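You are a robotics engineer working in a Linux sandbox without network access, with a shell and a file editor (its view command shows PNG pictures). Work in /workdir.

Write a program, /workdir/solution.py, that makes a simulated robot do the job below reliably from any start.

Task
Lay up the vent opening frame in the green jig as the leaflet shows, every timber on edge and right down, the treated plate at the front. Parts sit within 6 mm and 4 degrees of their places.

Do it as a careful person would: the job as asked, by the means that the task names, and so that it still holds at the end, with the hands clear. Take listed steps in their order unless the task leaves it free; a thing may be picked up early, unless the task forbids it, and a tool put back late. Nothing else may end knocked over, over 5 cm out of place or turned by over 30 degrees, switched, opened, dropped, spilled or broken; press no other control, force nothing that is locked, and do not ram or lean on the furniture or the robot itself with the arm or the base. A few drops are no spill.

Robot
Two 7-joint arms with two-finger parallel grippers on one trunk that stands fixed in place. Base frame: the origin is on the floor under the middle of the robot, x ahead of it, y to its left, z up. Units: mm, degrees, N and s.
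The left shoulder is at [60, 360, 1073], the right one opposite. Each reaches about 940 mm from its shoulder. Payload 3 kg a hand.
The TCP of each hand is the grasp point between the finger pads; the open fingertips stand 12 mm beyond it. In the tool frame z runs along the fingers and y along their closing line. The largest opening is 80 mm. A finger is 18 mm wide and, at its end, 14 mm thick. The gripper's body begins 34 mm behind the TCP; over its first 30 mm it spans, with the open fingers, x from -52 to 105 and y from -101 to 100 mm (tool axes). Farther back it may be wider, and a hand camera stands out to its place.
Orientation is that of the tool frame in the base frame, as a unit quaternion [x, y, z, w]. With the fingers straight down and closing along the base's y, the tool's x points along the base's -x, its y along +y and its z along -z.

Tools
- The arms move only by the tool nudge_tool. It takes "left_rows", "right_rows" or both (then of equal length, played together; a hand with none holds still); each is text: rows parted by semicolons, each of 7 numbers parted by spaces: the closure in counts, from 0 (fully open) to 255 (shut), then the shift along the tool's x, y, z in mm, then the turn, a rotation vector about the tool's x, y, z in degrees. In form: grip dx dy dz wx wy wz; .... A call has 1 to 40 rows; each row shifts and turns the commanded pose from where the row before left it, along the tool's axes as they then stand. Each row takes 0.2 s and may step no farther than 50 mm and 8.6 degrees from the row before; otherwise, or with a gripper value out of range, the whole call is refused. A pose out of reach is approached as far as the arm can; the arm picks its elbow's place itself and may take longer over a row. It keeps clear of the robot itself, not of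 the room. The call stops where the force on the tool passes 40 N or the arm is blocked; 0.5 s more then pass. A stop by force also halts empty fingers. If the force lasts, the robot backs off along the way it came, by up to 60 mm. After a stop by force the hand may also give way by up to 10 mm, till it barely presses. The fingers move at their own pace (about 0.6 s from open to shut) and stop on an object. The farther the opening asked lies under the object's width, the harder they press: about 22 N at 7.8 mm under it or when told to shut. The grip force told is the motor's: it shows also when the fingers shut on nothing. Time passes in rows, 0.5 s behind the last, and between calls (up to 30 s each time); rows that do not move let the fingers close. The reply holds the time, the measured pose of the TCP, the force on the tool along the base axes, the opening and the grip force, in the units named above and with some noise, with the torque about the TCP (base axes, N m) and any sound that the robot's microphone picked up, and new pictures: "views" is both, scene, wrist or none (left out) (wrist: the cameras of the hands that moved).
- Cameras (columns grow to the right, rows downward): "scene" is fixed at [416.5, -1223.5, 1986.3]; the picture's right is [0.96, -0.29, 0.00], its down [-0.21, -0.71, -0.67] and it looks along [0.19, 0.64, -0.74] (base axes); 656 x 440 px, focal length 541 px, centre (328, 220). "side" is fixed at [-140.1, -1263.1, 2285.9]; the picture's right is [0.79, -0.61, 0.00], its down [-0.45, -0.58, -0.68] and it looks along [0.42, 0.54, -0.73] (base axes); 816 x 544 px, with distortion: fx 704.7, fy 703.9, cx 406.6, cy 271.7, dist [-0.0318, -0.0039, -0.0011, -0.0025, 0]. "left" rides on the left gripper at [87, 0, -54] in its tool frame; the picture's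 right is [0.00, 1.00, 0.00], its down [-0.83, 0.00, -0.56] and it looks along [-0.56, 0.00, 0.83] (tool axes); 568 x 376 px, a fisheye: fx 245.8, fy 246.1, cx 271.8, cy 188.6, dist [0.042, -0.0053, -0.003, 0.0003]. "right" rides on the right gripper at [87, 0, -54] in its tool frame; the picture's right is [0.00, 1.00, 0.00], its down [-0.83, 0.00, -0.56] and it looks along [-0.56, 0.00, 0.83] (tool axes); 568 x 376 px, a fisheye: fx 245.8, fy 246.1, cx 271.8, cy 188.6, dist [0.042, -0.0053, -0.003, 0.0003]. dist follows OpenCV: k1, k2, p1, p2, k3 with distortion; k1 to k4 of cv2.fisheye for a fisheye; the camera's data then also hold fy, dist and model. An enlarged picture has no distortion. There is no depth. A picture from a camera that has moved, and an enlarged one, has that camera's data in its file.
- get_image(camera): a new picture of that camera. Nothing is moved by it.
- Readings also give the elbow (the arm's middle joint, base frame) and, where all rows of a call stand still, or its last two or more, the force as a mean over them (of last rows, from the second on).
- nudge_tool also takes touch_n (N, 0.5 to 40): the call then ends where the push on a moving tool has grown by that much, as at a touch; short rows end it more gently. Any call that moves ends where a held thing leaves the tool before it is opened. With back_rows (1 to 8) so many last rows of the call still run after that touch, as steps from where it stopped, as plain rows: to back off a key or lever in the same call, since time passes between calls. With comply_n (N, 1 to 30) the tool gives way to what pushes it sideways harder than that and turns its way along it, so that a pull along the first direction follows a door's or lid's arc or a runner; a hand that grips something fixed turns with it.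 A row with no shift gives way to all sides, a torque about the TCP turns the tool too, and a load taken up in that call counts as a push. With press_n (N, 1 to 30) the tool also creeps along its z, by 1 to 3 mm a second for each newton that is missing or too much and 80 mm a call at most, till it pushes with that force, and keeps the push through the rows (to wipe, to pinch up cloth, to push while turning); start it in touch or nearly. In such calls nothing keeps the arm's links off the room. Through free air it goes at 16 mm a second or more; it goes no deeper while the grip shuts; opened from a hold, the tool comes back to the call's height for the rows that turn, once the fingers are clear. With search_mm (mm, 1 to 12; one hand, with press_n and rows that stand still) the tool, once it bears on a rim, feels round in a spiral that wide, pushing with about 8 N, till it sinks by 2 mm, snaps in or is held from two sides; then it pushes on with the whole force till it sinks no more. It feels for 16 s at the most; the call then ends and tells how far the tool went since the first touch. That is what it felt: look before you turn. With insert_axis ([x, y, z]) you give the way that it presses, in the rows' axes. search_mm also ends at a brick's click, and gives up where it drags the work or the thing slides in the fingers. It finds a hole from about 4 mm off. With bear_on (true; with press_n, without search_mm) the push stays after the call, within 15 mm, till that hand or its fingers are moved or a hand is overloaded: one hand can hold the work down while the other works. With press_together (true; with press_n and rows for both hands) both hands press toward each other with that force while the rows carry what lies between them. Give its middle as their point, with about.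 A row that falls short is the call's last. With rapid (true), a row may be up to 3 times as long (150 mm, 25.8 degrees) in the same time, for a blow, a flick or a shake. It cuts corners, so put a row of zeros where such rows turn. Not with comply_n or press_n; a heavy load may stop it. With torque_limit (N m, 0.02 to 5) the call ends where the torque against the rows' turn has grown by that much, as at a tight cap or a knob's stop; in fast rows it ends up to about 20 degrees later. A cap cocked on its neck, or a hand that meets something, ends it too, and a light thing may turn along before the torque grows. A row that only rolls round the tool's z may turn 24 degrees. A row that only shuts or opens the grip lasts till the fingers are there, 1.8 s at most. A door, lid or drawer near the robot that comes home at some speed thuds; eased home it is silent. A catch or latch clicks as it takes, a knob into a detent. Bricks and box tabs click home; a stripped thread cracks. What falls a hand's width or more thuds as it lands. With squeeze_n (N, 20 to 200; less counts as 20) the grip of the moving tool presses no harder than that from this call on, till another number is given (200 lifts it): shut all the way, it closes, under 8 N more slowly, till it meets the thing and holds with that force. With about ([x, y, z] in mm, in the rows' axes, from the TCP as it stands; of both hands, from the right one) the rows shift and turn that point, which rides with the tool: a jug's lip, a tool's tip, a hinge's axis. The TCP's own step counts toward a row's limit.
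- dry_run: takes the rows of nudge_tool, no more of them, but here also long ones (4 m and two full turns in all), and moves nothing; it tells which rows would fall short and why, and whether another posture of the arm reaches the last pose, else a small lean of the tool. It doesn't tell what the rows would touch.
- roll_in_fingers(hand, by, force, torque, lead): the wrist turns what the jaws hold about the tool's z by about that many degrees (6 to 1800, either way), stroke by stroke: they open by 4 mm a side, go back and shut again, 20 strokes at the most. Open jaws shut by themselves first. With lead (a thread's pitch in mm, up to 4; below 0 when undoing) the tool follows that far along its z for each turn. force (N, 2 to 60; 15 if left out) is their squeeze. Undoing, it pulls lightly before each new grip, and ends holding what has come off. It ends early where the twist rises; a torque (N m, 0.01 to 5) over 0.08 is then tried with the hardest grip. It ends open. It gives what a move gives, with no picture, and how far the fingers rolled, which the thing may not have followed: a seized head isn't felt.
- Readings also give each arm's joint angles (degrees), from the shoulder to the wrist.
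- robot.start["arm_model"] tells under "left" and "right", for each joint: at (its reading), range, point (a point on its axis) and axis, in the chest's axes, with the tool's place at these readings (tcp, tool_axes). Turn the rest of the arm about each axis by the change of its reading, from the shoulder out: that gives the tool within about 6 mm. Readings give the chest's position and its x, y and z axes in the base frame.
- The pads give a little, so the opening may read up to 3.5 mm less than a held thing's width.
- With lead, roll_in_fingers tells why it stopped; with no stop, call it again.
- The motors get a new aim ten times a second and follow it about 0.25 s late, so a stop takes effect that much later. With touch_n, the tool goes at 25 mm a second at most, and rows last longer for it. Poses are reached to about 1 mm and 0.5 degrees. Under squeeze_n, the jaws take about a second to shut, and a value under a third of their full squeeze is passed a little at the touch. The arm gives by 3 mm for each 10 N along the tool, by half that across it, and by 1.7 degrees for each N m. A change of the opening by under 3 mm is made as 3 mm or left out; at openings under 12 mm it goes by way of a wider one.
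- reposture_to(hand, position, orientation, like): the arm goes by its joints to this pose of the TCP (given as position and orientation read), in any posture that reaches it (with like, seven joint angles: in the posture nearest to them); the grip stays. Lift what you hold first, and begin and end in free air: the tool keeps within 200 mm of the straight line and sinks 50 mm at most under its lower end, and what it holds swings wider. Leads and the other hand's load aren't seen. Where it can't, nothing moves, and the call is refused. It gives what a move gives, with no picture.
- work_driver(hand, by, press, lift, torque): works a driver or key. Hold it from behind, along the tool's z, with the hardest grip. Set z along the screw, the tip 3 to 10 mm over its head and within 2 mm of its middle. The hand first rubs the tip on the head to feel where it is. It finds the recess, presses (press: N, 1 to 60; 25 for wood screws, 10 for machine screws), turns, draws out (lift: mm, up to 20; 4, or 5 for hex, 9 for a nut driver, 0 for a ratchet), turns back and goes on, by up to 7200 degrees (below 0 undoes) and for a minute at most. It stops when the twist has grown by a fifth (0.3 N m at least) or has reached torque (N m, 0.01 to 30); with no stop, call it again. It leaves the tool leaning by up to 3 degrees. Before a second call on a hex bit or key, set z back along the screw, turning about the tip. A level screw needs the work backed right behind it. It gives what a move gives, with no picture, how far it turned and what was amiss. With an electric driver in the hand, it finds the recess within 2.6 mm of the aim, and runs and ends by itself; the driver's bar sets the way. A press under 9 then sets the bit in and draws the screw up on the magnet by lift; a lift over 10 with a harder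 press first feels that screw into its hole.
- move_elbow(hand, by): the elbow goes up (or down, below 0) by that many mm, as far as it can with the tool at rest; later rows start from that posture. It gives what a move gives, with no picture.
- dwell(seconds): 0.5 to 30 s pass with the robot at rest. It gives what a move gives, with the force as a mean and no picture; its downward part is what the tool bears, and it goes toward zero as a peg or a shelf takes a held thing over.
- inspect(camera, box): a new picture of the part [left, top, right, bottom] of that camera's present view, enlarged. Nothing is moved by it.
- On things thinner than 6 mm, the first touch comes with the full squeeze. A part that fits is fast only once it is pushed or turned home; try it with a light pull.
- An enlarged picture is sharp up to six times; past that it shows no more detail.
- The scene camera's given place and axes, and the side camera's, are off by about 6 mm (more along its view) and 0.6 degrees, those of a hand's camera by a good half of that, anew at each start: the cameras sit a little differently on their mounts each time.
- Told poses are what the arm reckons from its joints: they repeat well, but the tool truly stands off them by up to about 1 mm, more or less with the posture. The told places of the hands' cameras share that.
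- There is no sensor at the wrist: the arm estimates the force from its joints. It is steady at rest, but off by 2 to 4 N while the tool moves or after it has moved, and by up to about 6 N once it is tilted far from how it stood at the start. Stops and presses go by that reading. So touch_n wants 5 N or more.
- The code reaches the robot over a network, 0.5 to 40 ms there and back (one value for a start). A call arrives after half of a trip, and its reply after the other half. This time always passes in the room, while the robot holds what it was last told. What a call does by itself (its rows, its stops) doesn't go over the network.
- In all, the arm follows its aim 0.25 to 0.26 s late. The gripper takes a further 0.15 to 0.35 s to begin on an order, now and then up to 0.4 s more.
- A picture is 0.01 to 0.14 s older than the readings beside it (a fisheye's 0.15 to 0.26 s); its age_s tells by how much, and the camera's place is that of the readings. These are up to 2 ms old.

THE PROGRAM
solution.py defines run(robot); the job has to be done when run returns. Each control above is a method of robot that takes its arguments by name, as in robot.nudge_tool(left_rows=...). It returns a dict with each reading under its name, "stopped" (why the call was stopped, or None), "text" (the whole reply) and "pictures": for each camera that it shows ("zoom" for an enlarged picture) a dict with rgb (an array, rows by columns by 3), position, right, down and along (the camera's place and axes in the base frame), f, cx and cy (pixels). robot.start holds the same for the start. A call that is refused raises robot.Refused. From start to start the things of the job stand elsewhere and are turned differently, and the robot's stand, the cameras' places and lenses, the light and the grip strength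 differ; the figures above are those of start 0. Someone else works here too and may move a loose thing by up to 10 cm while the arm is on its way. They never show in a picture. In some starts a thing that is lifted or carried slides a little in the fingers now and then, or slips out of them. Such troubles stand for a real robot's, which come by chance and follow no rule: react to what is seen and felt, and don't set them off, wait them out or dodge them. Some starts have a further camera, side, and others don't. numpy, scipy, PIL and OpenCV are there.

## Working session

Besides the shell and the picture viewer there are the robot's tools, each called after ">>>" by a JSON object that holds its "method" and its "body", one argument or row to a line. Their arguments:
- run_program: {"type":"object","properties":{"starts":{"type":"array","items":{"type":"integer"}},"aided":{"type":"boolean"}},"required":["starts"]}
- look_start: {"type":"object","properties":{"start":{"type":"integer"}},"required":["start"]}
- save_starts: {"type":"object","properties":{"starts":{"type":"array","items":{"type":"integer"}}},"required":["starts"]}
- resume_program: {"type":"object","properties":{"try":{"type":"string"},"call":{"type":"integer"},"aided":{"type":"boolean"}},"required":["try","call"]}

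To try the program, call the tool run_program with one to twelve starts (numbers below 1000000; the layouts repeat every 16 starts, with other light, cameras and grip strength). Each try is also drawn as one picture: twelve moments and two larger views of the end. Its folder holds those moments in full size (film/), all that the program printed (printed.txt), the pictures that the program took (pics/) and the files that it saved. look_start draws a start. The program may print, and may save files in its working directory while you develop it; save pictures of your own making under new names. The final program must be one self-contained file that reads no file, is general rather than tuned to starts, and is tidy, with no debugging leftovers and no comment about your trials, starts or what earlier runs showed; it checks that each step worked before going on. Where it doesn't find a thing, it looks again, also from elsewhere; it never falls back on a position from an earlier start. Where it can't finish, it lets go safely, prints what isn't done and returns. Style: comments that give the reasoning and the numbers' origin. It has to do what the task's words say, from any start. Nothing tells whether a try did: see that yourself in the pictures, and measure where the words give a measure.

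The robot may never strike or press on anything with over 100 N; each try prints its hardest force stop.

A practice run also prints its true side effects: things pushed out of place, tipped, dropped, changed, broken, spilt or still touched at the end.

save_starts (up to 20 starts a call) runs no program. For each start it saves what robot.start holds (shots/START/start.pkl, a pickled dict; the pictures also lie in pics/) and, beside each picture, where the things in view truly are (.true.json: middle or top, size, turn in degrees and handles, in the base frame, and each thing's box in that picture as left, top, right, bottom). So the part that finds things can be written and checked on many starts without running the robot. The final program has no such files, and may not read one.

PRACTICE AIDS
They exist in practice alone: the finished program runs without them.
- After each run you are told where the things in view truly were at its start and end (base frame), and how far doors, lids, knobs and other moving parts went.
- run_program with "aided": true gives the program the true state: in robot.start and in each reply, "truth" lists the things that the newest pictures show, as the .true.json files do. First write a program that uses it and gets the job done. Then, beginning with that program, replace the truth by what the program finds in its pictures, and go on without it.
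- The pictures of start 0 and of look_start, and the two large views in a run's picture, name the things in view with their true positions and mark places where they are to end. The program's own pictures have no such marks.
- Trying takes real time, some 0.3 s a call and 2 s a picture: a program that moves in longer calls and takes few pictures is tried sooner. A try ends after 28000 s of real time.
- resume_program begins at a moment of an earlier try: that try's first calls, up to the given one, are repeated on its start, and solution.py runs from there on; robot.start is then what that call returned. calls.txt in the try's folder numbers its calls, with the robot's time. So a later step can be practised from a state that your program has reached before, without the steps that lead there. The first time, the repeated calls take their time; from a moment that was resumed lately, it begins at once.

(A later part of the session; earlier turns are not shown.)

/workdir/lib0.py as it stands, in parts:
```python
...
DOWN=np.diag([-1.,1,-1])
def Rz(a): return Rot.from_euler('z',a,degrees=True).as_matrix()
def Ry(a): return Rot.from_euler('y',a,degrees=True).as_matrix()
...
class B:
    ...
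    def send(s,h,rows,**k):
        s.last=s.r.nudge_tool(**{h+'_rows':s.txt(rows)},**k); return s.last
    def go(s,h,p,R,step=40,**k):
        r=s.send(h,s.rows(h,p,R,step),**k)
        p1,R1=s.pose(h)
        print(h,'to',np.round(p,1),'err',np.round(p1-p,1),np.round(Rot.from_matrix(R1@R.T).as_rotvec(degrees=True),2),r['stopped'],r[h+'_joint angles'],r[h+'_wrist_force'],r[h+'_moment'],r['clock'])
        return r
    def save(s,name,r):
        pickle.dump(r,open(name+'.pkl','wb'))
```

View /workdir/tmp/a.png

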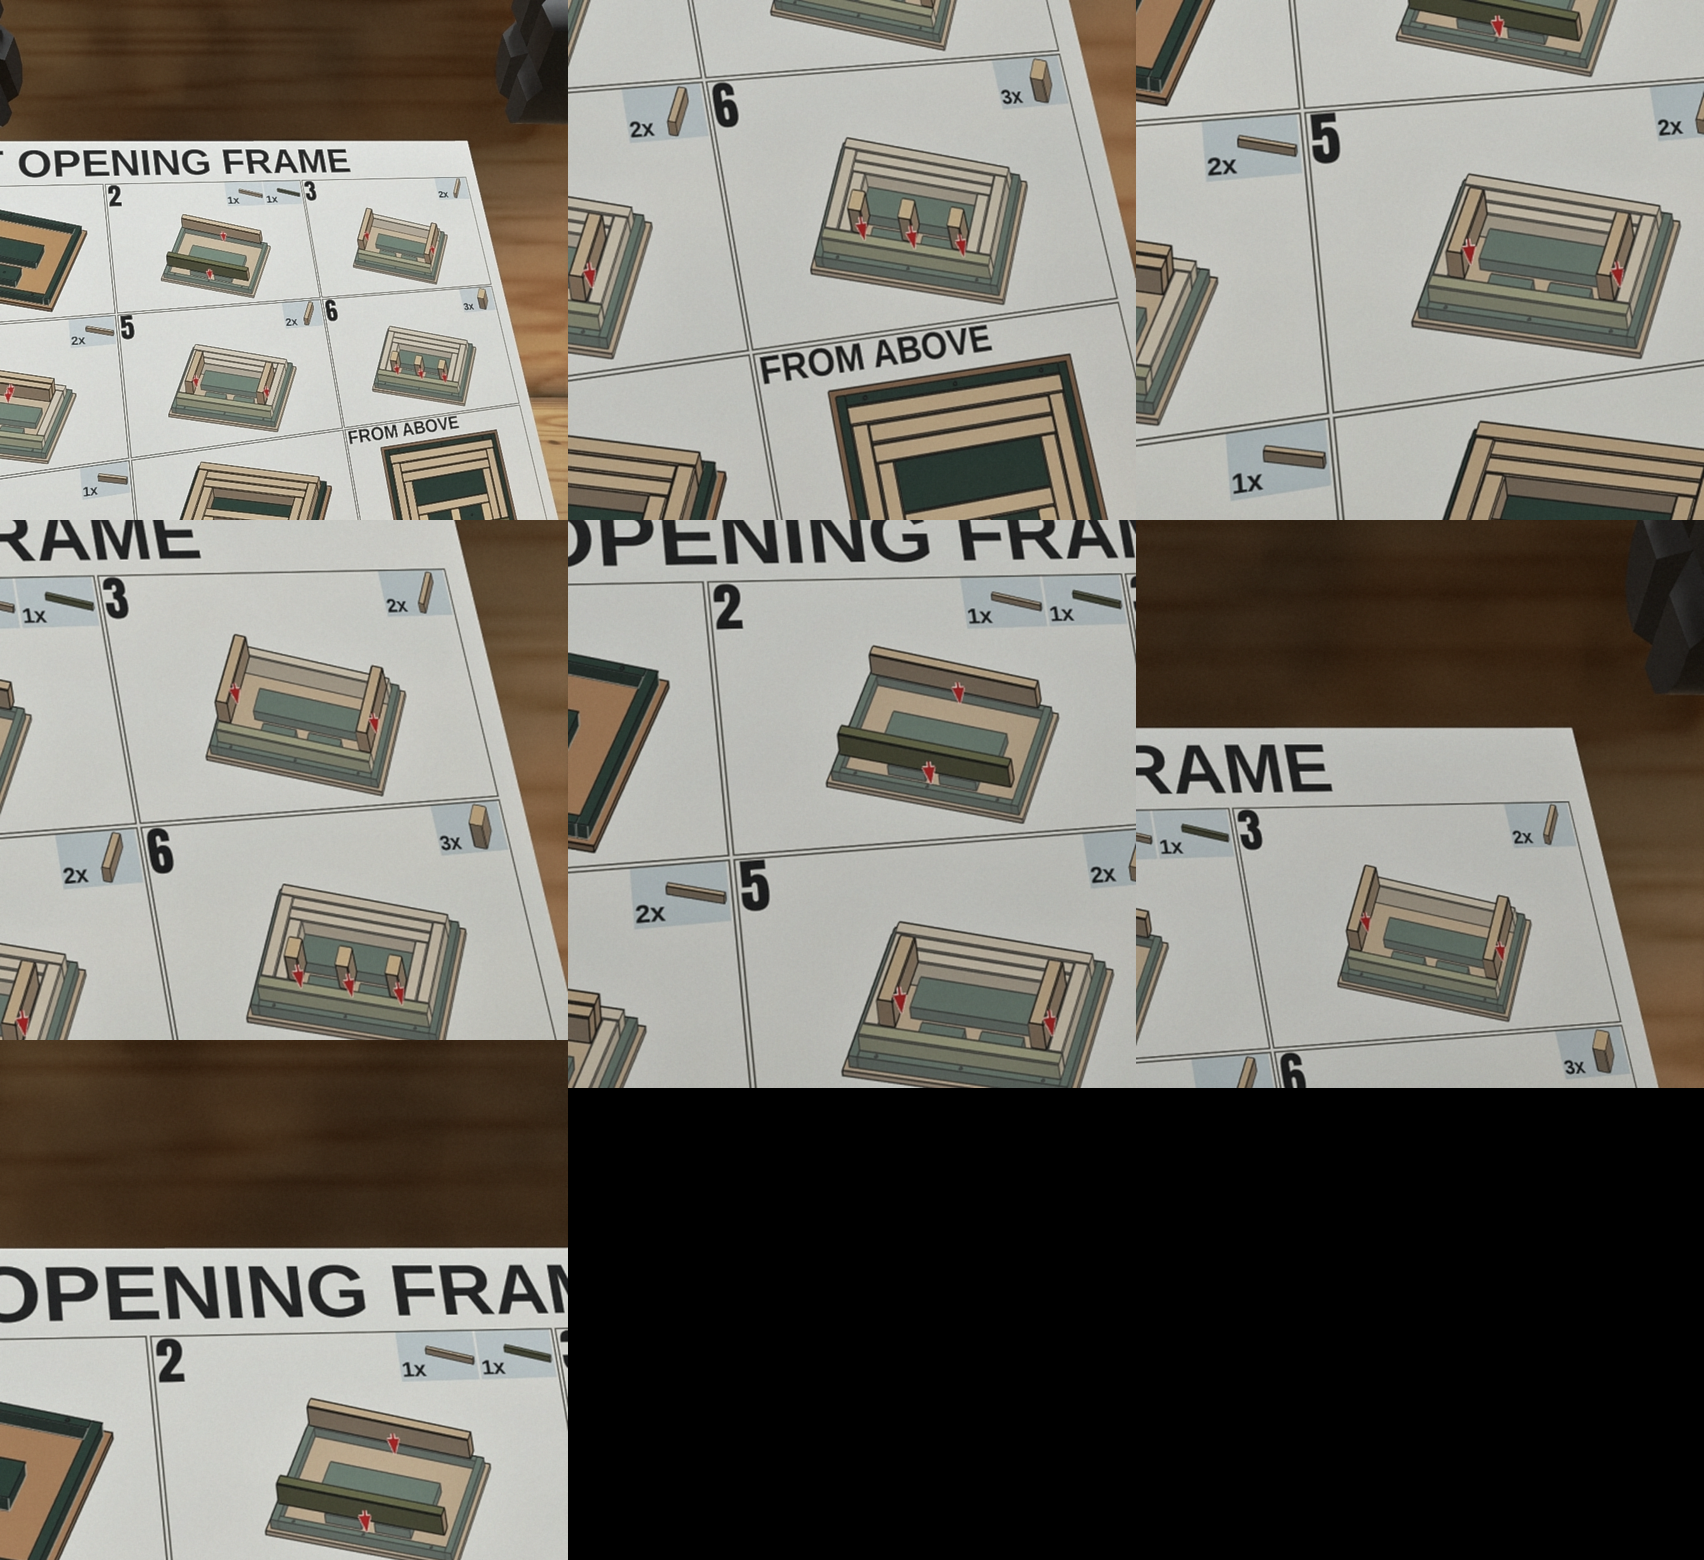

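View /workdir/tmp/b.png

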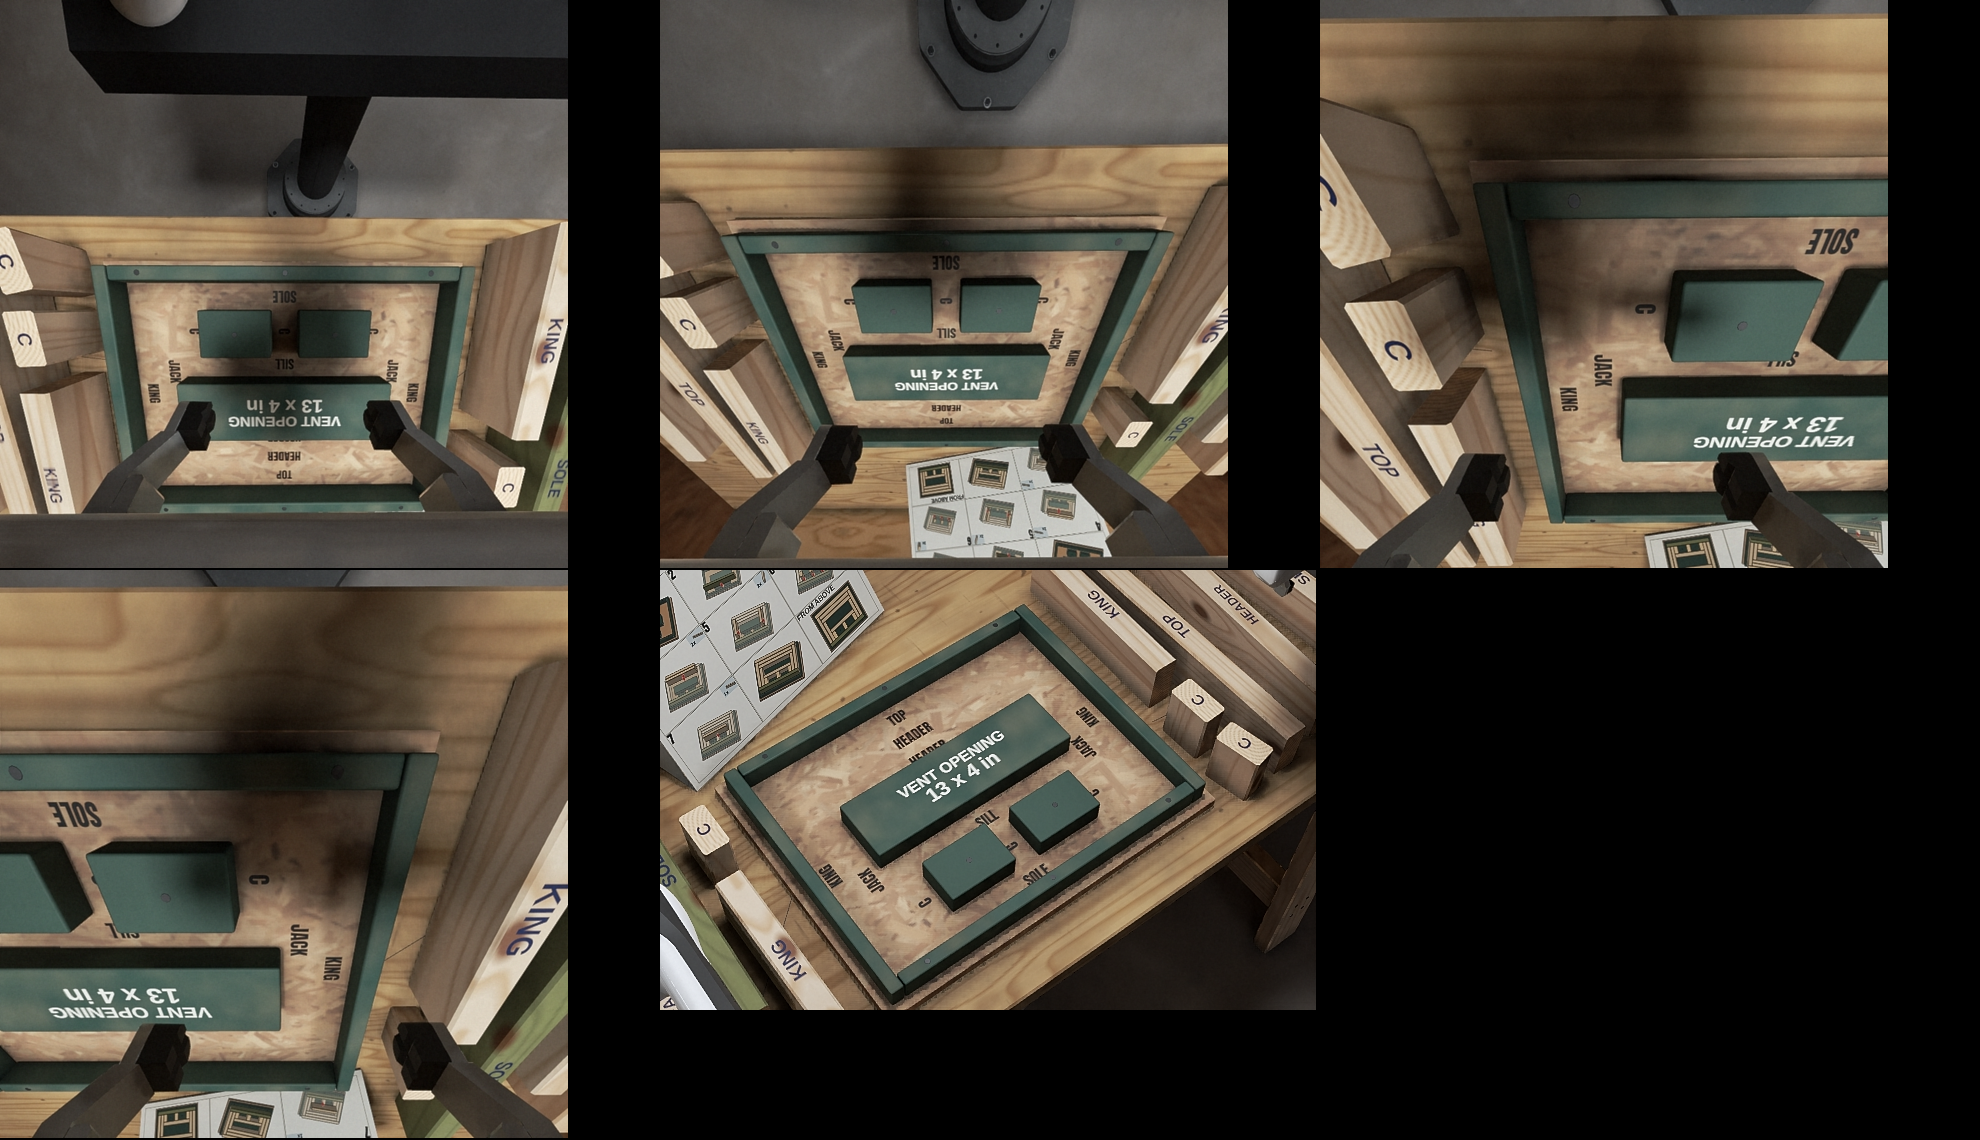

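```bash
cd /workdir
cat > vis0.py <<'E'
import numpy as np, cv2, pickle, json, glob
def load(f):
    c=json.load(open(f.replace('.png','.json'))); c['rgb']=cv2.imread(f)[:,:,::-1].copy(); return c
def proj(c,P):
    R=np.array([c['right'],c['down'],c['along']]); q=(P-np.array(c['position']))@R.T
    f=c['f']; fy=c.get('fy',f)
    if c.get('model')=='fisheye':
        r=np.hypot(q[...,0],q[...,1])+1e-9; th=np.arctan2(r,q[...,2]); k=c['dist']
        d=th*(1+k[0]*th**2+k[1]*th**4+k[2]*th**6+k[3]*th**8)
        x,y=q[...,0]/r*d,q[...,1]/r*d
    else:
        z=np.maximum(q[...,2],1e-3)
        x,y=q[...,0]/z,q[...,1]/z
        if 'dist' in c:
            k1,k2,p1,p2,k3=c['dist']; r2=x*x+y*y; g=1+k1*r2+k2*r2**2+k3*r2**3
            x,y=x*g+2*p1*x*y+p2*(r2+2*x*x),y*g+p1*(r2+2*y*y)+2*p2*x*y
    return np.stack([f*x+c['cx'],fy*y+c['cy']],-1)
def back(c,uv,z):
    R=np.array([c['right'],c['down'],c['along']]); d=np.array([(uv[0]-c['cx'])/c['f'],(uv[1]-c['cy'])/c['f'],1])@R
    p=np.array(c['position']); return p+d*(z-p[2])/d[2]
def ortho(c,z,x0,x1,y0,y1,s):
    X,Y=np.meshgrid(np.arange(x1,x0,-s),np.arange(y1,y0,-s),indexing='ij')
    uv=proj(c,np.stack([X,Y,X*0+z],-1)).astype(np.float32)
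    return cv2.remap(c['rgb'],uv[...,0],uv[...,1],cv2.INTER_LINEAR)
E
python3 -c "
from vis0 import *
a=load('runs/003_start4/pics/021_zoom.png'); b=load('runs/002_start4/pics/004_zoom.png')
for z in (835,845,855):
  print(z,[back(a,p,z)[:2].round() for p in [(64,203),(362,34),(545,216),(232,418)]],[back(b,p,z)[:2].round() for p in [(521,427),(108,110),(568,110),(207,332),(459,332)]])
rows=[]
for s in range(16):
    rows.append(ortho(load(f'shots/{s}/pics/000_right.png'),845,430,950,-480,180,2))
cv2.imwrite('tmp/a.png',np.vstack([np.hstack(rows[i*4:i*4+4]) for i in range(4)])[:,:,::-1])
for f in sorted(glob.glob('runs/003_start4/pics/*zoom.json')): print(open(f).read())
"
```

```text
835 [array([899., 125.]), array([ 897., -388.]), array([ 494., -389.]), array([504., 119.])] [array([924., 134.]), array([ 504., -421.]), array([502., 127.]), array([ 780., -315.]), array([780.,  28.])]
845 [array([893., 127.]), array([ 890., -382.]), array([ 491., -384.]), array([500., 121.])] [array([917., 125.]), array([ 507., -415.]), array([505., 118.]), array([ 777., -313.]), array([776.,  22.])]
855 [array([886., 129.]), array([ 883., -376.]), array([ 487., -378.]), array([496., 123.])] [array([910., 116.]), array([ 510., -410.]), array([509., 110.]), array([ 773., -310.]), array([773.,  16.])]
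{"position": [698.3, -59.4, 1065.1], "right": [0.0034, 1.0, -0.0037], "down": [0.272, 0.0026, 0.9623], "along": [0.9623, -0.0043, -0.272], "f": 628.5, "cx": 289.6, "cy": 249.0, "age_s": 0.216}
{"position": [698.3, -59.6, 1065.1], "right": [0.0034, 1.0, -0.0035], "down": [0.2716, 0.0025, 0.9624], "along": [0.9624, -0.0042, -0.2716], "f": 1311.8, "cx": 522.9, "cy": 447.3, "age_s": 0.222}
{"position": [698.3, -59.7, 1065.2], "right": [0.0037, 1.0, -0.0034], "down": [0.2712, 0.0023, 0.9625], "along": [0.9625, -0.0045, -0.2712], "f": 1318.0, "cx": 64.4, "cy": 447.7, "age_s": 0.216}
{"position": [698.4, -59.7, 1065.2], "right": [0.0039, 1.0, -0.0033], "down": [0.2711, 0.0021, 0.9626], "along": [0.9626, -0.0047, -0.2711], "f": 1325.9, "cx": 523.1, "cy": 218.2, "age_s": 0.222}
{"position": [698.4, -59.5, 1065.2], "right": [0.0039, 1.0, -0.0033], "down": [0.2709, 0.0021, 0.9626], "along": [0.9626, -0.0046, -0.2709], "f": 1332.2, "cx": 64.5, "cy": 217.8, "age_s": 0.239}
{"position": [698.4, -59.4, 1065.1], "right": [0.0038, 1.0, -0.0034], "down": [0.271, 0.0022, 0.9626], "along": [0.9626, -0.0046, -0.271], "f": 1286.0, "cx": 523.2, "cy": -6.0, "age_s": 0.232}
{"position": [698.4, -59.4, 1065.1], "right": [0.0038, 1.0, -0.0034], "down": [0.271, 0.0023, 0.9626], "along": [0.9626, -0.0046, -0.2709], "f": 1292.0, "cx": 64.5, "cy": -6.8, "age_s": 0.238}
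{"position": [562.8, -151.9, 1134.7], "right": [-0.0073, 1.0, 0.0031], "down": [0.9862, 0.0067, 0.1657], "along": [0.1657, 0.0043, -0.9862], "f": 195.5, "cx": 283.4, "cy": 340.6, "age_s": 0.217}
{"position": [474.3, -149.8, 1153.7], "right": [0.0037, 1.0, -0.0027], "down": [0.8313, -0.0015, 0.5559], "along": [0.5559, -0.0043, -0.8313], "f": 232.9, "cx": 283.3, "cy": 352.7, "age_s": 0.237}
{"position": [513.5, -329.4, 1053.5], "right": [0.003, 1.0, -0.001], "down": [0.8263, -0.0019, 0.5633], "along": [0.5633, -0.0024, -0.8263], "f": 268.4, "cx": 283.3, "cy": 370.3, "age_s": 0.219}
{"position": [511.2, 19.0, 1052.3], "right": [-0.0021, 1.0, -0.0009], "down": [0.8237, 0.0023, 0.567], "along": [0.567, 0.0004, -0.8238], "f": 268.4, "cx": 283.3, "cy": 370.3, "age_s": 0.231}
{"position": [-7.0, 385.4, 2189.5], "right": [-0.5929, -0.8052, 0.0], "down": [-0.6877, 0.5064, -0.5202], "along": [0.4189, -0.3084, -0.8541], "f": 1184.1, "cx": 304.0, "cy": 240.0, "age_s": 0.075}
```

View /workdir/tmp/a.png

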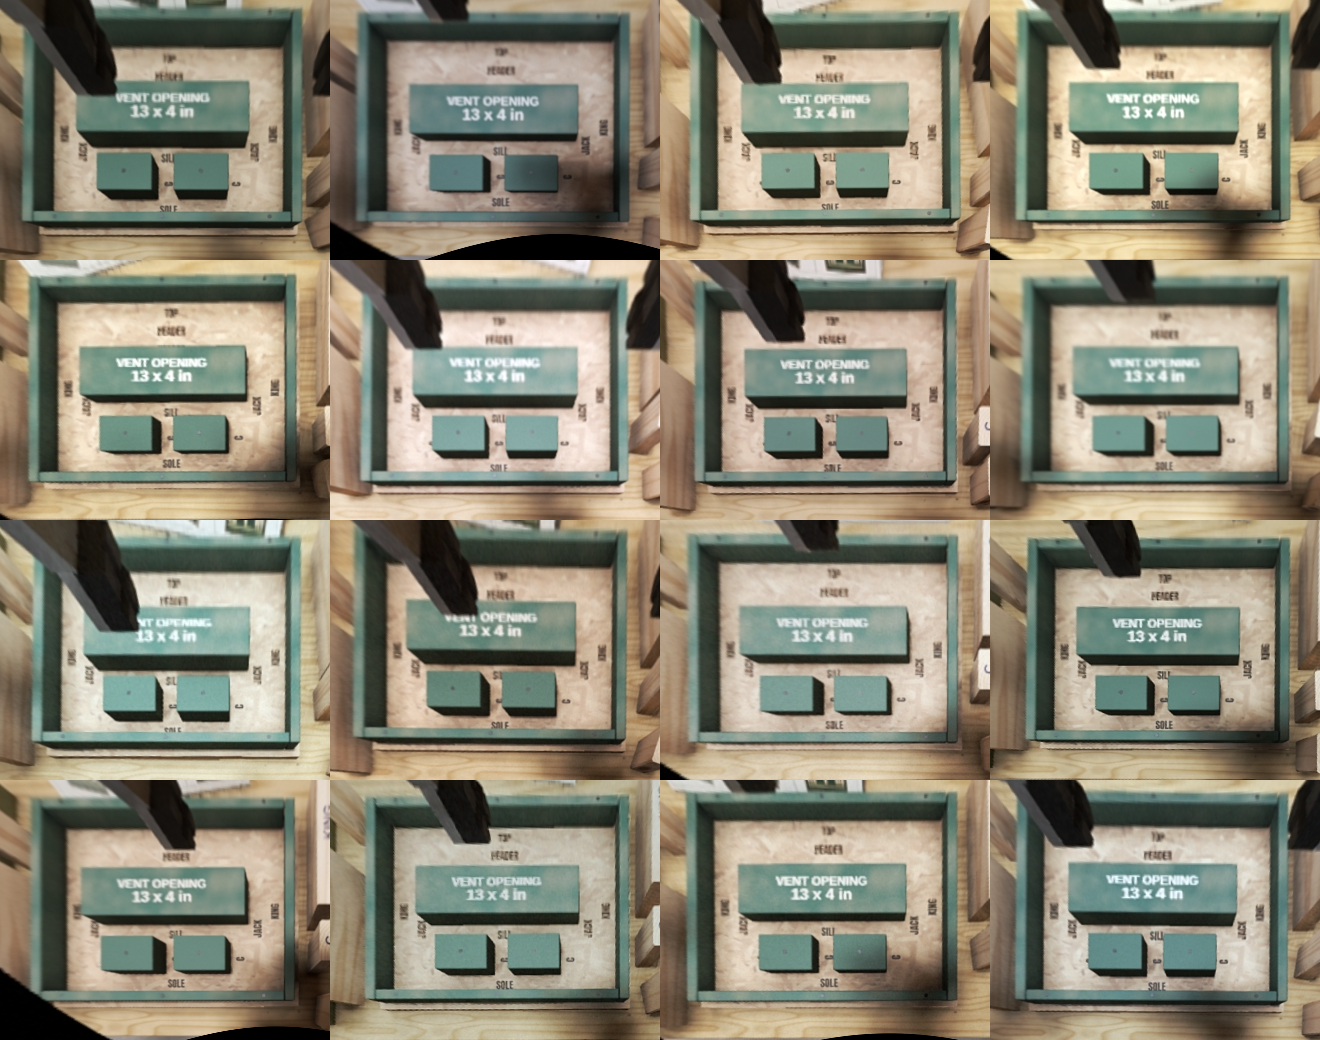

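```bash
cd /workdir; cat lib0.py > solution.py; cat >> solution.py <<'E'
def run(robot):
    b=B(robot); b.save('start',robot.start)
    def shot(h,name,p,yaw,pitch,box=[110,26,434,350]):
        rows=b.rows(h,p,Rz(yaw)@DOWN@Ry(pitch))+[[b.grip[h],0,0,0,0,0,0]]*3
        t=time.time()
        r=b.send(h,rows,views='wrist'); b.save(name+'f',r)
        t1=time.time()
        print(name,p,r[h+'_position'],r[h+'_joint angles'],r[h+" joints allow a turn about the tool's z of"])
        r=robot.inspect(camera=h,box=box); b.save(name+'z',r)
    b.go('left',[500,450,1150],DOWN)
    for i,(p,yaw,pitch) in enumerate([([650,-150,1120],0,0),([700,-150,1080],0,15),([700,-230,1100],90,0),([700,-80,1060],90,10),([600,-150,1030],45,0),([700,-70,1100],-90,0),([700,-220,1060],-90,10),([760,-150,1100],-170,0),([640,-250,1030],-135,0),([600,-330,1030],0,10)]):
        shot('right',f'R{i}',p,yaw,pitch)
    b.grip['right']=255
    def touch(h,p,d):
        b.go(h,p,Rz(yw)@DOWN)
        r=b.send(h,b.rows(h,np.array(p)+d,Rz(yw)@DOWN,step=1.5),touch_n=6)
        print('TOUCH',p,d,r[h+'_position'],r[h+'_wrist_force'],r['stopped'])
        b.go(h,p,Rz(yw)@DOWN)
    yw=0
    b.go('right',[720,-150,950],DOWN)
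    touch('right',[720,-150,890],[0,0,-45])
    touch('right',[590,-220,890],[0,0,-45])
    touch('right',[700,-403,890],[0,0,-45])
    b.go('right',[700,-360,890],DOWN)
    touch('right',[700,-360,855],[0,-40,0])
    b.go('right',[700,-360,950],DOWN)
    b.grip['right']=0
    b.go('right',[550,-550,1150],DOWN)
    for i,(p,yaw,pitch) in enumerate([([600,-600,1120],0,10),([740,-560,1100],0,5),([700,-540,1120],-90,10),([700,-660,1120],90,10)]):
        shot('right',f'TR{i}',p,yaw,pitch)
    b.go('right',[450,-650,1150],DOWN)
    for i,(p,yaw,pitch) in enumerate([([600,320,1120],0,10),([740,320,1100],0,10),([700,260,1120],90,10),([700,380,1120],-90,10)]):
        shot('left',f'TL{i}',p,yaw,pitch)
    for i,(p,yaw,pitch) in enumerate([([680,-50,1100],-90,0),([620,-130,1060],-90,10),([700,-50,1100],-135,0),([600,-120,1100],0,0),([660,0,1040],0,10),([640,-160,1100],90,0),([680,-60,1060],90,10),([700,-50,1100],135,0)]):
        shot('left',f'L{i}',p,yaw,pitch)
    print(robot.dry_run(left_rows='0 0 0 0 0 0 30; 0 -300 0 0 0 0 0; 0 800 0 0 0 0 0'))
E
```

```text
(no output)
```

>>> {"method": "run_program", "body": {
  "starts": [4,7]
}}

```text
start 4: the program ran to its end; ended at 113 s after 71 calls; force stops 0; side effects: none; picture: runs/004_start4/film.png
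truly, at the start (base frame, mm): treated sole plate middle [814.0, 254.0, 844.0], turned -2.0 degrees; top plate middle [725.0, -544.0, 844.0], turned 1.0 degrees; king stud middle [608.0, 193.0, 844.0], turned 0.0 degrees; king stud middle [820.0, -484.0, 844.0], turned 0.0 degrees; header piece middle [650.0, 337.0, 844.0], turned 0.0 degrees; header piece middle [703.0, -641.0, 844.0], turned -1.0 degrees; jack stud middle [605.0, 450.0, 844.0], turned 16.0 degrees; jack stud middle [860.0, 408.0, 844.0], turned 2.0 degrees; cripple block middle [829.0, 182.0, 844.0], turned 0.0 degrees; cripple block middle [605.0, -476.0, 844.0], turned 2.0 degrees; cripple block middle [513.0, -477.0, 844.0], turned 12.0 degrees; rough sill middle [696.0, -756.0, 844.0], turned 3.0 degrees
truly, at the end (base frame, mm): treated sole plate middle [814.0, 254.0, 844.0], turned -2.0 degrees; top plate middle [725.0, -544.0, 844.0], turned 1.0 degrees; king stud middle [608.0, 193.0, 844.0], turned 0.0 degrees; king stud middle [820.0, -484.0, 844.0], turned 0.0 degrees; header piece middle [650.0, 337.0, 844.0], turned 0.0 degrees; header piece middle [703.0, -641.0, 844.0], turned -1.0 degrees; jack stud middle [605.0, 450.0, 844.0], turned 16.0 degrees; jack stud middle [860.0, 408.0, 844.0], turned 2.0 degrees; cripple block middle [829.0, 182.0, 844.0], turned 0.0 degrees; cripple block middle [605.0, -476.0, 844.0], turned 2.0 degrees; cripple block middle [513.0, -477.0, 844.0], turned 12.0 degrees; rough sill middle [696.0, -756.0, 844.0], turned 3.0 degrees; leaflet middle [1095.0, -28.0, 933.0], turned -73.0 degrees
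 -0.18, 0.26] 59.6
right to [ 700 -360  950] err [-0.3  0.8  0.6] [0.11 0.23 0.23] None [61.2, 69.2, -85.8, 100.0, 70.0, 82.9, -37.0] [0.8, -0.6, -0.7] [0.2, -0.04, -0.15] 60.7
right to [ 550 -550 1150] err [-0.7 -0.8 -1. ] [ 0.23 -0.34  0.  ] None [59.8, 55.9, -110.6, 110.4, 51.3, 94.5, -58.5] [-0.9, 0.0, 0.7] [0.35, -0.16, -0.12] 62.9
TR0 [600, -600, 1120] [600.0, -600.1, 1119.2] [39.8, 55.4, -95.4, 91.0, 47.0, 99.6, -55.0] [180.0, -170.0]
TR1 [740, -560, 1100] [739.1, -559.7, 1100.1] [22.1, 59.5, -80.6, 60.6, 55.9, 101.4, -38.6] [160.0, -180.0]
TR2 [700, -540, 1120] [700.7, -540.1, 1120.7] [31.7, 58.5, -91.2, 76.2, 66.6, 105.3, 44.7] [70.0, -260.0]
TR3 [700, -660, 1120] [700.5, -594.9, 1119.7] [32.9, 73.7, -106.2, 85.5, 83.6, 101.9, 118.8] [0.0, -330.0]
right to [ 450 -650 1150] err [-0.1 -0.9  0.6] [0.23 0.   0.46] None [50.2, 58.4, -115.9, 117.0, 50.3, 95.6, -76.6] [-0.3, -1.0, 1.7] [0.27, -0.18, 0.16] 78.0
TL0 [600, 320, 1120] [599.2, 319.4, 1120.5] [9.4, 3.1, -5.4, 105.6, 0.8, 81.2, 3.8] [210.0, -110.0]
TL1 [740, 320, 1100] [740.2, 320.1, 1099.3] [6.7, 32.5, -5.4, 66.4, 3.5, 91.4, 1.6] [220.0, -120.0]
TL2 [700, 260, 1120] [700.7, 260.3, 1120.0] [17.7, 16.0, -13.4, 91.0, 14.3, 73.2, 90.7] [300.0, -30.0]
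TL3 [700, 380, 1120] [699.7, 379.9, 1120.1] [-0.4, 14.7, 1.8, 92.3, -11.1, 73.2, -85.6] [120.0, -210.0]
L0 [680, -50, 1100] [680.4, -49.9, 1101.8] [25.3, 40.4, 14.1, 55.7, -8.7, 84.8, -52.9] [160.0, -180.0]
L1 [620, -130, 1060] [620.0, -129.8, 1059.9] [38.0, 49.6, 11.6, 44.5, -16.1, 94.0, -43.9] [170.0, -170.0]
L2 [700, -50, 1100] [700.5, -50.1, 1099.4] [23.8, 48.5, 19.6, 42.9, -14.1, 90.4, -98.1] [110.0, -220.0]
L3 [600, -120, 1100] [600.6, -120.1, 1099.1] [39.4, 33.7, 3.4, 66.1, -2.0, 80.6, 42.5] [260.0, -80.0]
L4 [660, 0, 1040] [659.2, 0.3, 1040.9] [29.6, 35.0, 0.0, 71.1, 5.1, 82.1, 28.7] [250.0, -100.0]
L5 [640, -160, 1100] [641.9, -143.0, 1092.2] [43.4, 58.2, -10.7, 24.9, 10.1, 97.7, 119.7] [330.0, 0.0]
L6 [680, -60, 1060] [679.5, -59.8, 1059.9] [45.6, 36.7, -19.8, 70.4, 21.8, 70.6, 113.4] [340.0, -10.0]
L7 [700, -50, 1100] [688.0, -56.2, 1078.3] [69.1, 74.5, -98.5, 59.1, 86.4, 103.1, 118.5] [330.0, 0.0]
{'stopped': None, 'text': 'left hand would fall short: row 3 (row 3: the arm is stretched; short by 415.0 mm and 0.0 degrees; no clear posture reaches the last pose from here)', 'left hand would fall short': 'row 3 (row 3: the arm is stretched; short by 415.0 mm and 0.0 degrees; no clear posture reaches the last pose from here)', 'pictures': {}}

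start 7: the program ran to its end; ended at 110 s after 71 calls; force stops 0; side effects: none; picture: runs/004_start7/film.png
truly, at the start (base frame, mm): treated sole plate middle [698.0, 257.0, 844.0], turned 0.0 degrees; top plate middle [751.0, -554.0, 844.0], turned 1.0 degrees; king stud middle [604.0, 180.0, 844.0], turned -1.0 degrees; king stud middle [838.0, -484.0, 844.0], turned -1.0 degrees; header piece middle [698.0, 322.0, 844.0], turned 3.0 degrees; header piece middle [767.0, -639.0, 844.0], turned 0.0 degrees; jack stud middle [549.0, 446.0, 844.0], turned 13.0 degrees; jack stud middle [819.0, 451.0, 844.0], turned 25.0 degrees; cripple block middle [836.0, 189.0, 844.0], turned 1.0 degrees; cripple block middle [614.0, -475.0, 844.0], turned -10.0 degrees; cripple block middle [490.0, -478.0, 844.0], turned -16.0 degrees; rough sill middle [715.0, -729.0, 844.0], turned 8.0 degrees
truly, at the end (base frame, mm): treated sole plate middle [698.0, 257.0, 844.0], turned 0.0 degrees; top plate middle [751.0, -554.0, 844.0], turned 1.0 degrees; king stud middle [604.0, 180.0, 844.0], turned -1.0 degrees; king stud middle [838.0, -484.0, 844.0], turned -1.0 degrees; header piece middle [698.0, 322.0, 844.0], turned 3.0 degrees; header piece middle [767.0, -639.0, 844.0], turned 0.0 degrees; jack stud middle [549.0, 446.0, 844.0], turned 13.0 degrees; jack stud middle [819.0, 451.0, 844.0], turned 25.0 degrees; cripple block middle [836.0, 189.0, 844.0], turned 1.0 degrees; cripple block middle [614.0, -475.0, 844.0], turned -10.0 degrees; cripple block middle [490.0, -478.0, 844.0], turned -16.0 degrees; rough sill middle [715.0, -729.0, 844.0], turned 8.0 degrees
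1, 0.11, 0.01] 56.5
right to [ 700 -360  950] err [-0.7  0.1  0.8] [0.   0.   0.11] None [60.7, 63.0, -81.4, 100.8, 64.4, 77.6, -35.3] [0.8, 0.3, -2.5] [-0.09, 0.19, -0.06] 57.6
right to [ 550 -550 1150] err [0.1 0.  0. ] [ 0.11 -0.23  0.23] None [63.1, 49.3, -109.1, 110.9, 46.0, 89.9, -55.2] [0.9, 0.6, -0.2] [-0.05, 0.13, 0.05] 59.8
TR0 [600, -600, 1120] [600.0, -600.3, 1119.6] [40.1, 49.5, -91.1, 91.3, 41.6, 96.4, -52.0] [180.0, -180.0]
TR1 [740, -560, 1100] [740.1, -560.0, 1100.1] [21.8, 56.3, -75.6, 61.4, 50.8, 98.5, -37.0] [160.0, -180.0]
TR2 [700, -540, 1120] [699.8, -540.6, 1120.5] [31.9, 55.0, -87.5, 76.8, 62.5, 102.6, 45.1] [70.0, -270.0]
TR3 [700, -660, 1120] [700.5, -660.0, 1119.5] [21.6, 45.9, -70.0, 74.5, 35.0, 80.7, -132.6] [260.0, -80.0]
right to [ 450 -650 1150] err [-0.1 -0.7 -0.6] [ 0.   -0.23 -0.11] None [56.8, 48.6, -115.4, 118.5, 42.9, 88.0, -70.6] [-0.3, 0.5, -1.1] [0.01, -0.01, 0.01] 75.6
TL0 [600, 320, 1120] [600.0, 320.0, 1120.0] [11.4, 3.4, -7.7, 105.3, 1.2, 81.4, 3.5] [210.0, -110.0]
TL1 [740, 320, 1100] [740.1, 320.1, 1100.3] [8.3, 32.2, -7.5, 66.9, 4.2, 90.9, 1.4] [220.0, -120.0]
TL2 [700, 260, 1120] [699.8, 259.9, 1120.4] [19.4, 16.0, -15.3, 91.2, 14.9, 73.2, 90.2] [300.0, -30.0]
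TL3 [700, 380, 1120] [699.6, 380.2, 1120.8] [0.9, 15.0, 0.2, 91.6, -10.6, 74.1, -85.8] [120.0, -210.0]
L0 [680, -50, 1100] [678.2, -50.1, 1100.1] [27.6, 38.8, 10.1, 58.2, -6.5, 83.1, -54.1] [160.0, -180.0]
L1 [620, -130, 1060] [620.0, -129.2, 1059.4] [39.4, 49.1, 8.3, 45.0, -13.4, 93.5, -44.8] [170.0, -170.0]
L2 [700, -50, 1100] [699.6, -50.0, 1100.6] [25.2, 47.6, 16.2, 43.7, -11.6, 89.8, -98.5] [110.0, -220.0]
L3 [600, -120, 1100] [600.5, -119.9, 1099.8] [41.5, 33.2, 0.2, 66.9, -0.2, 79.8, 41.6] [260.0, -80.0]
L4 [660, 0, 1040] [659.9, 0.3, 1039.9] [30.0, 36.2, -0.6, 69.1, 5.1, 83.9, 28.5] [250.0, -100.0]
L5 [640, -160, 1100] [640.6, -145.5, 1094.6] [46.9, 60.3, -26.2, 22.6, 24.1, 99.1, 119.9] [330.0, 0.0]
L6 [680, -60, 1060] [679.6, -59.7, 1059.3] [53.3, 39.1, -31.9, 70.0, 30.1, 72.7, 109.8] [340.0, -10.0]
L7 [700, -50, 1100] [688.9, -56.6, 1076.4] [68.2, 76.5, -101.2, 58.3, 89.6, 104.9, 119.1] [320.0, 0.0]
{'stopped': None, 'text': 'left hand would fall short: row 3 (row 3: the arm is stretched; short by 415.0 mm and 0.0 degrees; no clear posture reaches the last pose from here)', 'left hand would fall short': 'row 3 (row 3: the arm is stretched; short by 415.0 mm and 0.0 degrees; no clear posture reaches the last pose from here)', 'pictures': {}}
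```

```bash
cd /workdir; for s in 4 7; do grep -E '^(R[0-9]|TOUCH)' runs/004_start$s/printed.txt | cut -c1-260; done; python3 -c "
from vis0 import *
ims=[pickle.load(open(f'runs/004_start7/{n}z.pkl','rb'))['pictures']['zoom']['rgb'] for n in ['R0','R1','R5','L0','TR0','TL2']]
cv2.imwrite('tmp/a.jpg',np.vstack([np.hstack(ims[:3]),np.hstack(ims[3:])])[:,:,::-1])
"
```

```text
R0 [650, -150, 1120] [649.8, -149.5, 1120.0] [11.3, 12.3, 9.3, 95.4, -2.1, 72.4, 21.0] [100.0, -230.0]
R1 [700, -150, 1080] [701.0, -150.8, 1080.5] [11.1, 34.9, 8.7, 65.1, -0.3, 94.5, 18.9] [100.0, -240.0]
R2 [700, -230, 1100] [699.1, -229.9, 1099.1] [-4.3, 18.4, 18.5, 90.8, -5.9, 71.8, -74.9] [200.0, -140.0]
R3 [700, -80, 1060] [700.3, -79.8, 1059.0] [12.6, 32.7, 18.9, 74.6, -19.2, 79.9, -56.4] [180.0, -160.0]
R4 [600, -150, 1030] [599.8, -150.8, 1030.9] [5.7, 7.8, 16.0, 115.2, -2.4, 57.3, -22.2] [140.0, -190.0]
R5 [700, -70, 1100] [700.0, -69.5, 1100.4] [22.5, 28.3, 2.6, 74.5, -1.2, 77.2, 114.6] [0.0, -340.0]
R6 [700, -220, 1060] [699.1, -219.9, 1060.5] [9.5, 18.0, 0.5, 96.6, 10.5, 63.8, 95.6] [20.0, -340.0]
R7 [760, -150, 1100] [734.0, -181.2, 1082.2] [62.6, 74.3, -101.7, 77.8, 81.6, 104.0, 118.7] [0.0, -330.0]
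R8 [640, -250, 1030] [641.1, -249.4, 1031.1] [77.0, 81.1, -104.9, 106.0, 76.8, 101.7, 103.2] [10.0, -340.0]
R9 [600, -330, 1030] [599.1, -329.2, 1029.7] [75.0, 66.1, -98.8, 109.9, 58.8, 97.5, -36.7] [160.0, -200.0]
TOUCH [720, -150, 890] [0, 0, -45] [720.9, -149.0, 868.5] [-1.4, -0.5, 1.8] stopped in row 19 (right hand): the force on the tool changed by as much as was asked; the commanded pose now lies on the row's line, as far along as the tool got
TOUCH [590, -220, 890] [0, 0, -45] [590.1, -219.5, 868.6] [-1.4, -0.8, 1.1] stopped in row 16 (right hand): the force on the tool changed by as much as was asked; the commanded pose now lies on the row's line, as far along as the tool got
TOUCH [700, -403, 890] [0, 0, -45] [700.0, -401.1, 868.4] [-0.1, -1.0, 0.3] stopped in row 18 (right hand): the force on the tool changed by as much as was asked; the commanded pose now lies on the row's line, as far along as the tool got
TOUCH [700, -360, 855] [0, -40, 0] [700.1, -378.9, 855.3] [-0.5, 0.9, -1.5] stopped in row 17 (right hand): the force on the tool changed by as much as was asked; the commanded pose now lies on the row's line, as far along as the tool got
R0 [650, -150, 1120] [650.1, -150.3, 1119.8] [10.8, 12.4, 9.8, 95.4, -2.2, 72.4, 21.0] [100.0, -230.0]
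R1 [700, -150, 1080] [700.0, -149.6, 1081.0] [10.8, 34.7, 9.3, 65.4, -0.5, 94.4, 19.1] [100.0, -240.0]
R2 [700, -230, 1100] [700.0, -229.9, 1099.3] [-4.6, 18.5, 18.9, 90.8, -6.4, 71.7, -74.6] [200.0, -140.0]
R3 [700, -80, 1060] [699.1, -80.4, 1060.0] [12.0, 32.4, 19.4, 75.1, -19.1, 79.6, -56.4] [180.0, -160.0]
R4 [600, -150, 1030] [600.3, -149.9, 1030.2] [5.5, 8.0, 16.4, 114.9, -3.0, 57.4, -21.5] [140.0, -190.0]
R5 [700, -70, 1100] [700.3, -69.7, 1100.0] [22.4, 28.5, 2.8, 74.3, -1.4, 77.4, 115.0] [0.0, -340.0]
R6 [700, -220, 1060] [700.2, -220.6, 1059.2] [9.1, 18.2, 0.8, 96.5, 10.9, 63.8, 95.4] [20.0, -340.0]
R7 [760, -150, 1100] [734.2, -177.9, 1083.6] [63.6, 71.2, -98.6, 78.0, 77.9, 101.0, 118.7] [0.0, -340.0]
R8 [640, -250, 1030] [638.8, -252.1, 1029.7] [78.3, 76.6, -102.3, 106.9, 73.5, 97.9, 104.0] [10.0, -340.0]
R9 [600, -330, 1030] [600.2, -329.6, 1030.0] [76.0, 58.6, -95.3, 110.2, 52.8, 91.9, -33.9] [160.0, -200.0]
TOUCH [720, -150, 890] [0, 0, -45] [720.3, -150.3, 868.5] [0.1, 2.3, -1.2] stopped in row 19 (right hand): the force on the tool changed by as much as was asked; the commanded pose now lies on the row's line, as far along as the tool got
TOUCH [590, -220, 890] [0, 0, -45] [588.9, -219.1, 868.2] [-0.3, 0.4, 0.6] stopped in row 17 (right hand): the force on the tool changed by as much as was asked; the commanded pose now lies on the row's line, as far along as the tool got
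TOUCH [700, -403, 890] [0, 0, -45] [699.8, -403.2, 868.5] [0.3, 0.4, 0.5] stopped in row 18 (right hand): the force on the tool changed by as much as was asked; the commanded pose now lies on the row's line, as far along as the tool got
TOUCH [700, -360, 855] [0, -40, 0] [699.3, -379.0, 855.1] [-0.3, 2.0, 0.7] stopped in row 16 (right hand): the force on the tool changed by as much as was asked; the commanded pose now lies on the row's line, as far along as the tool got
```

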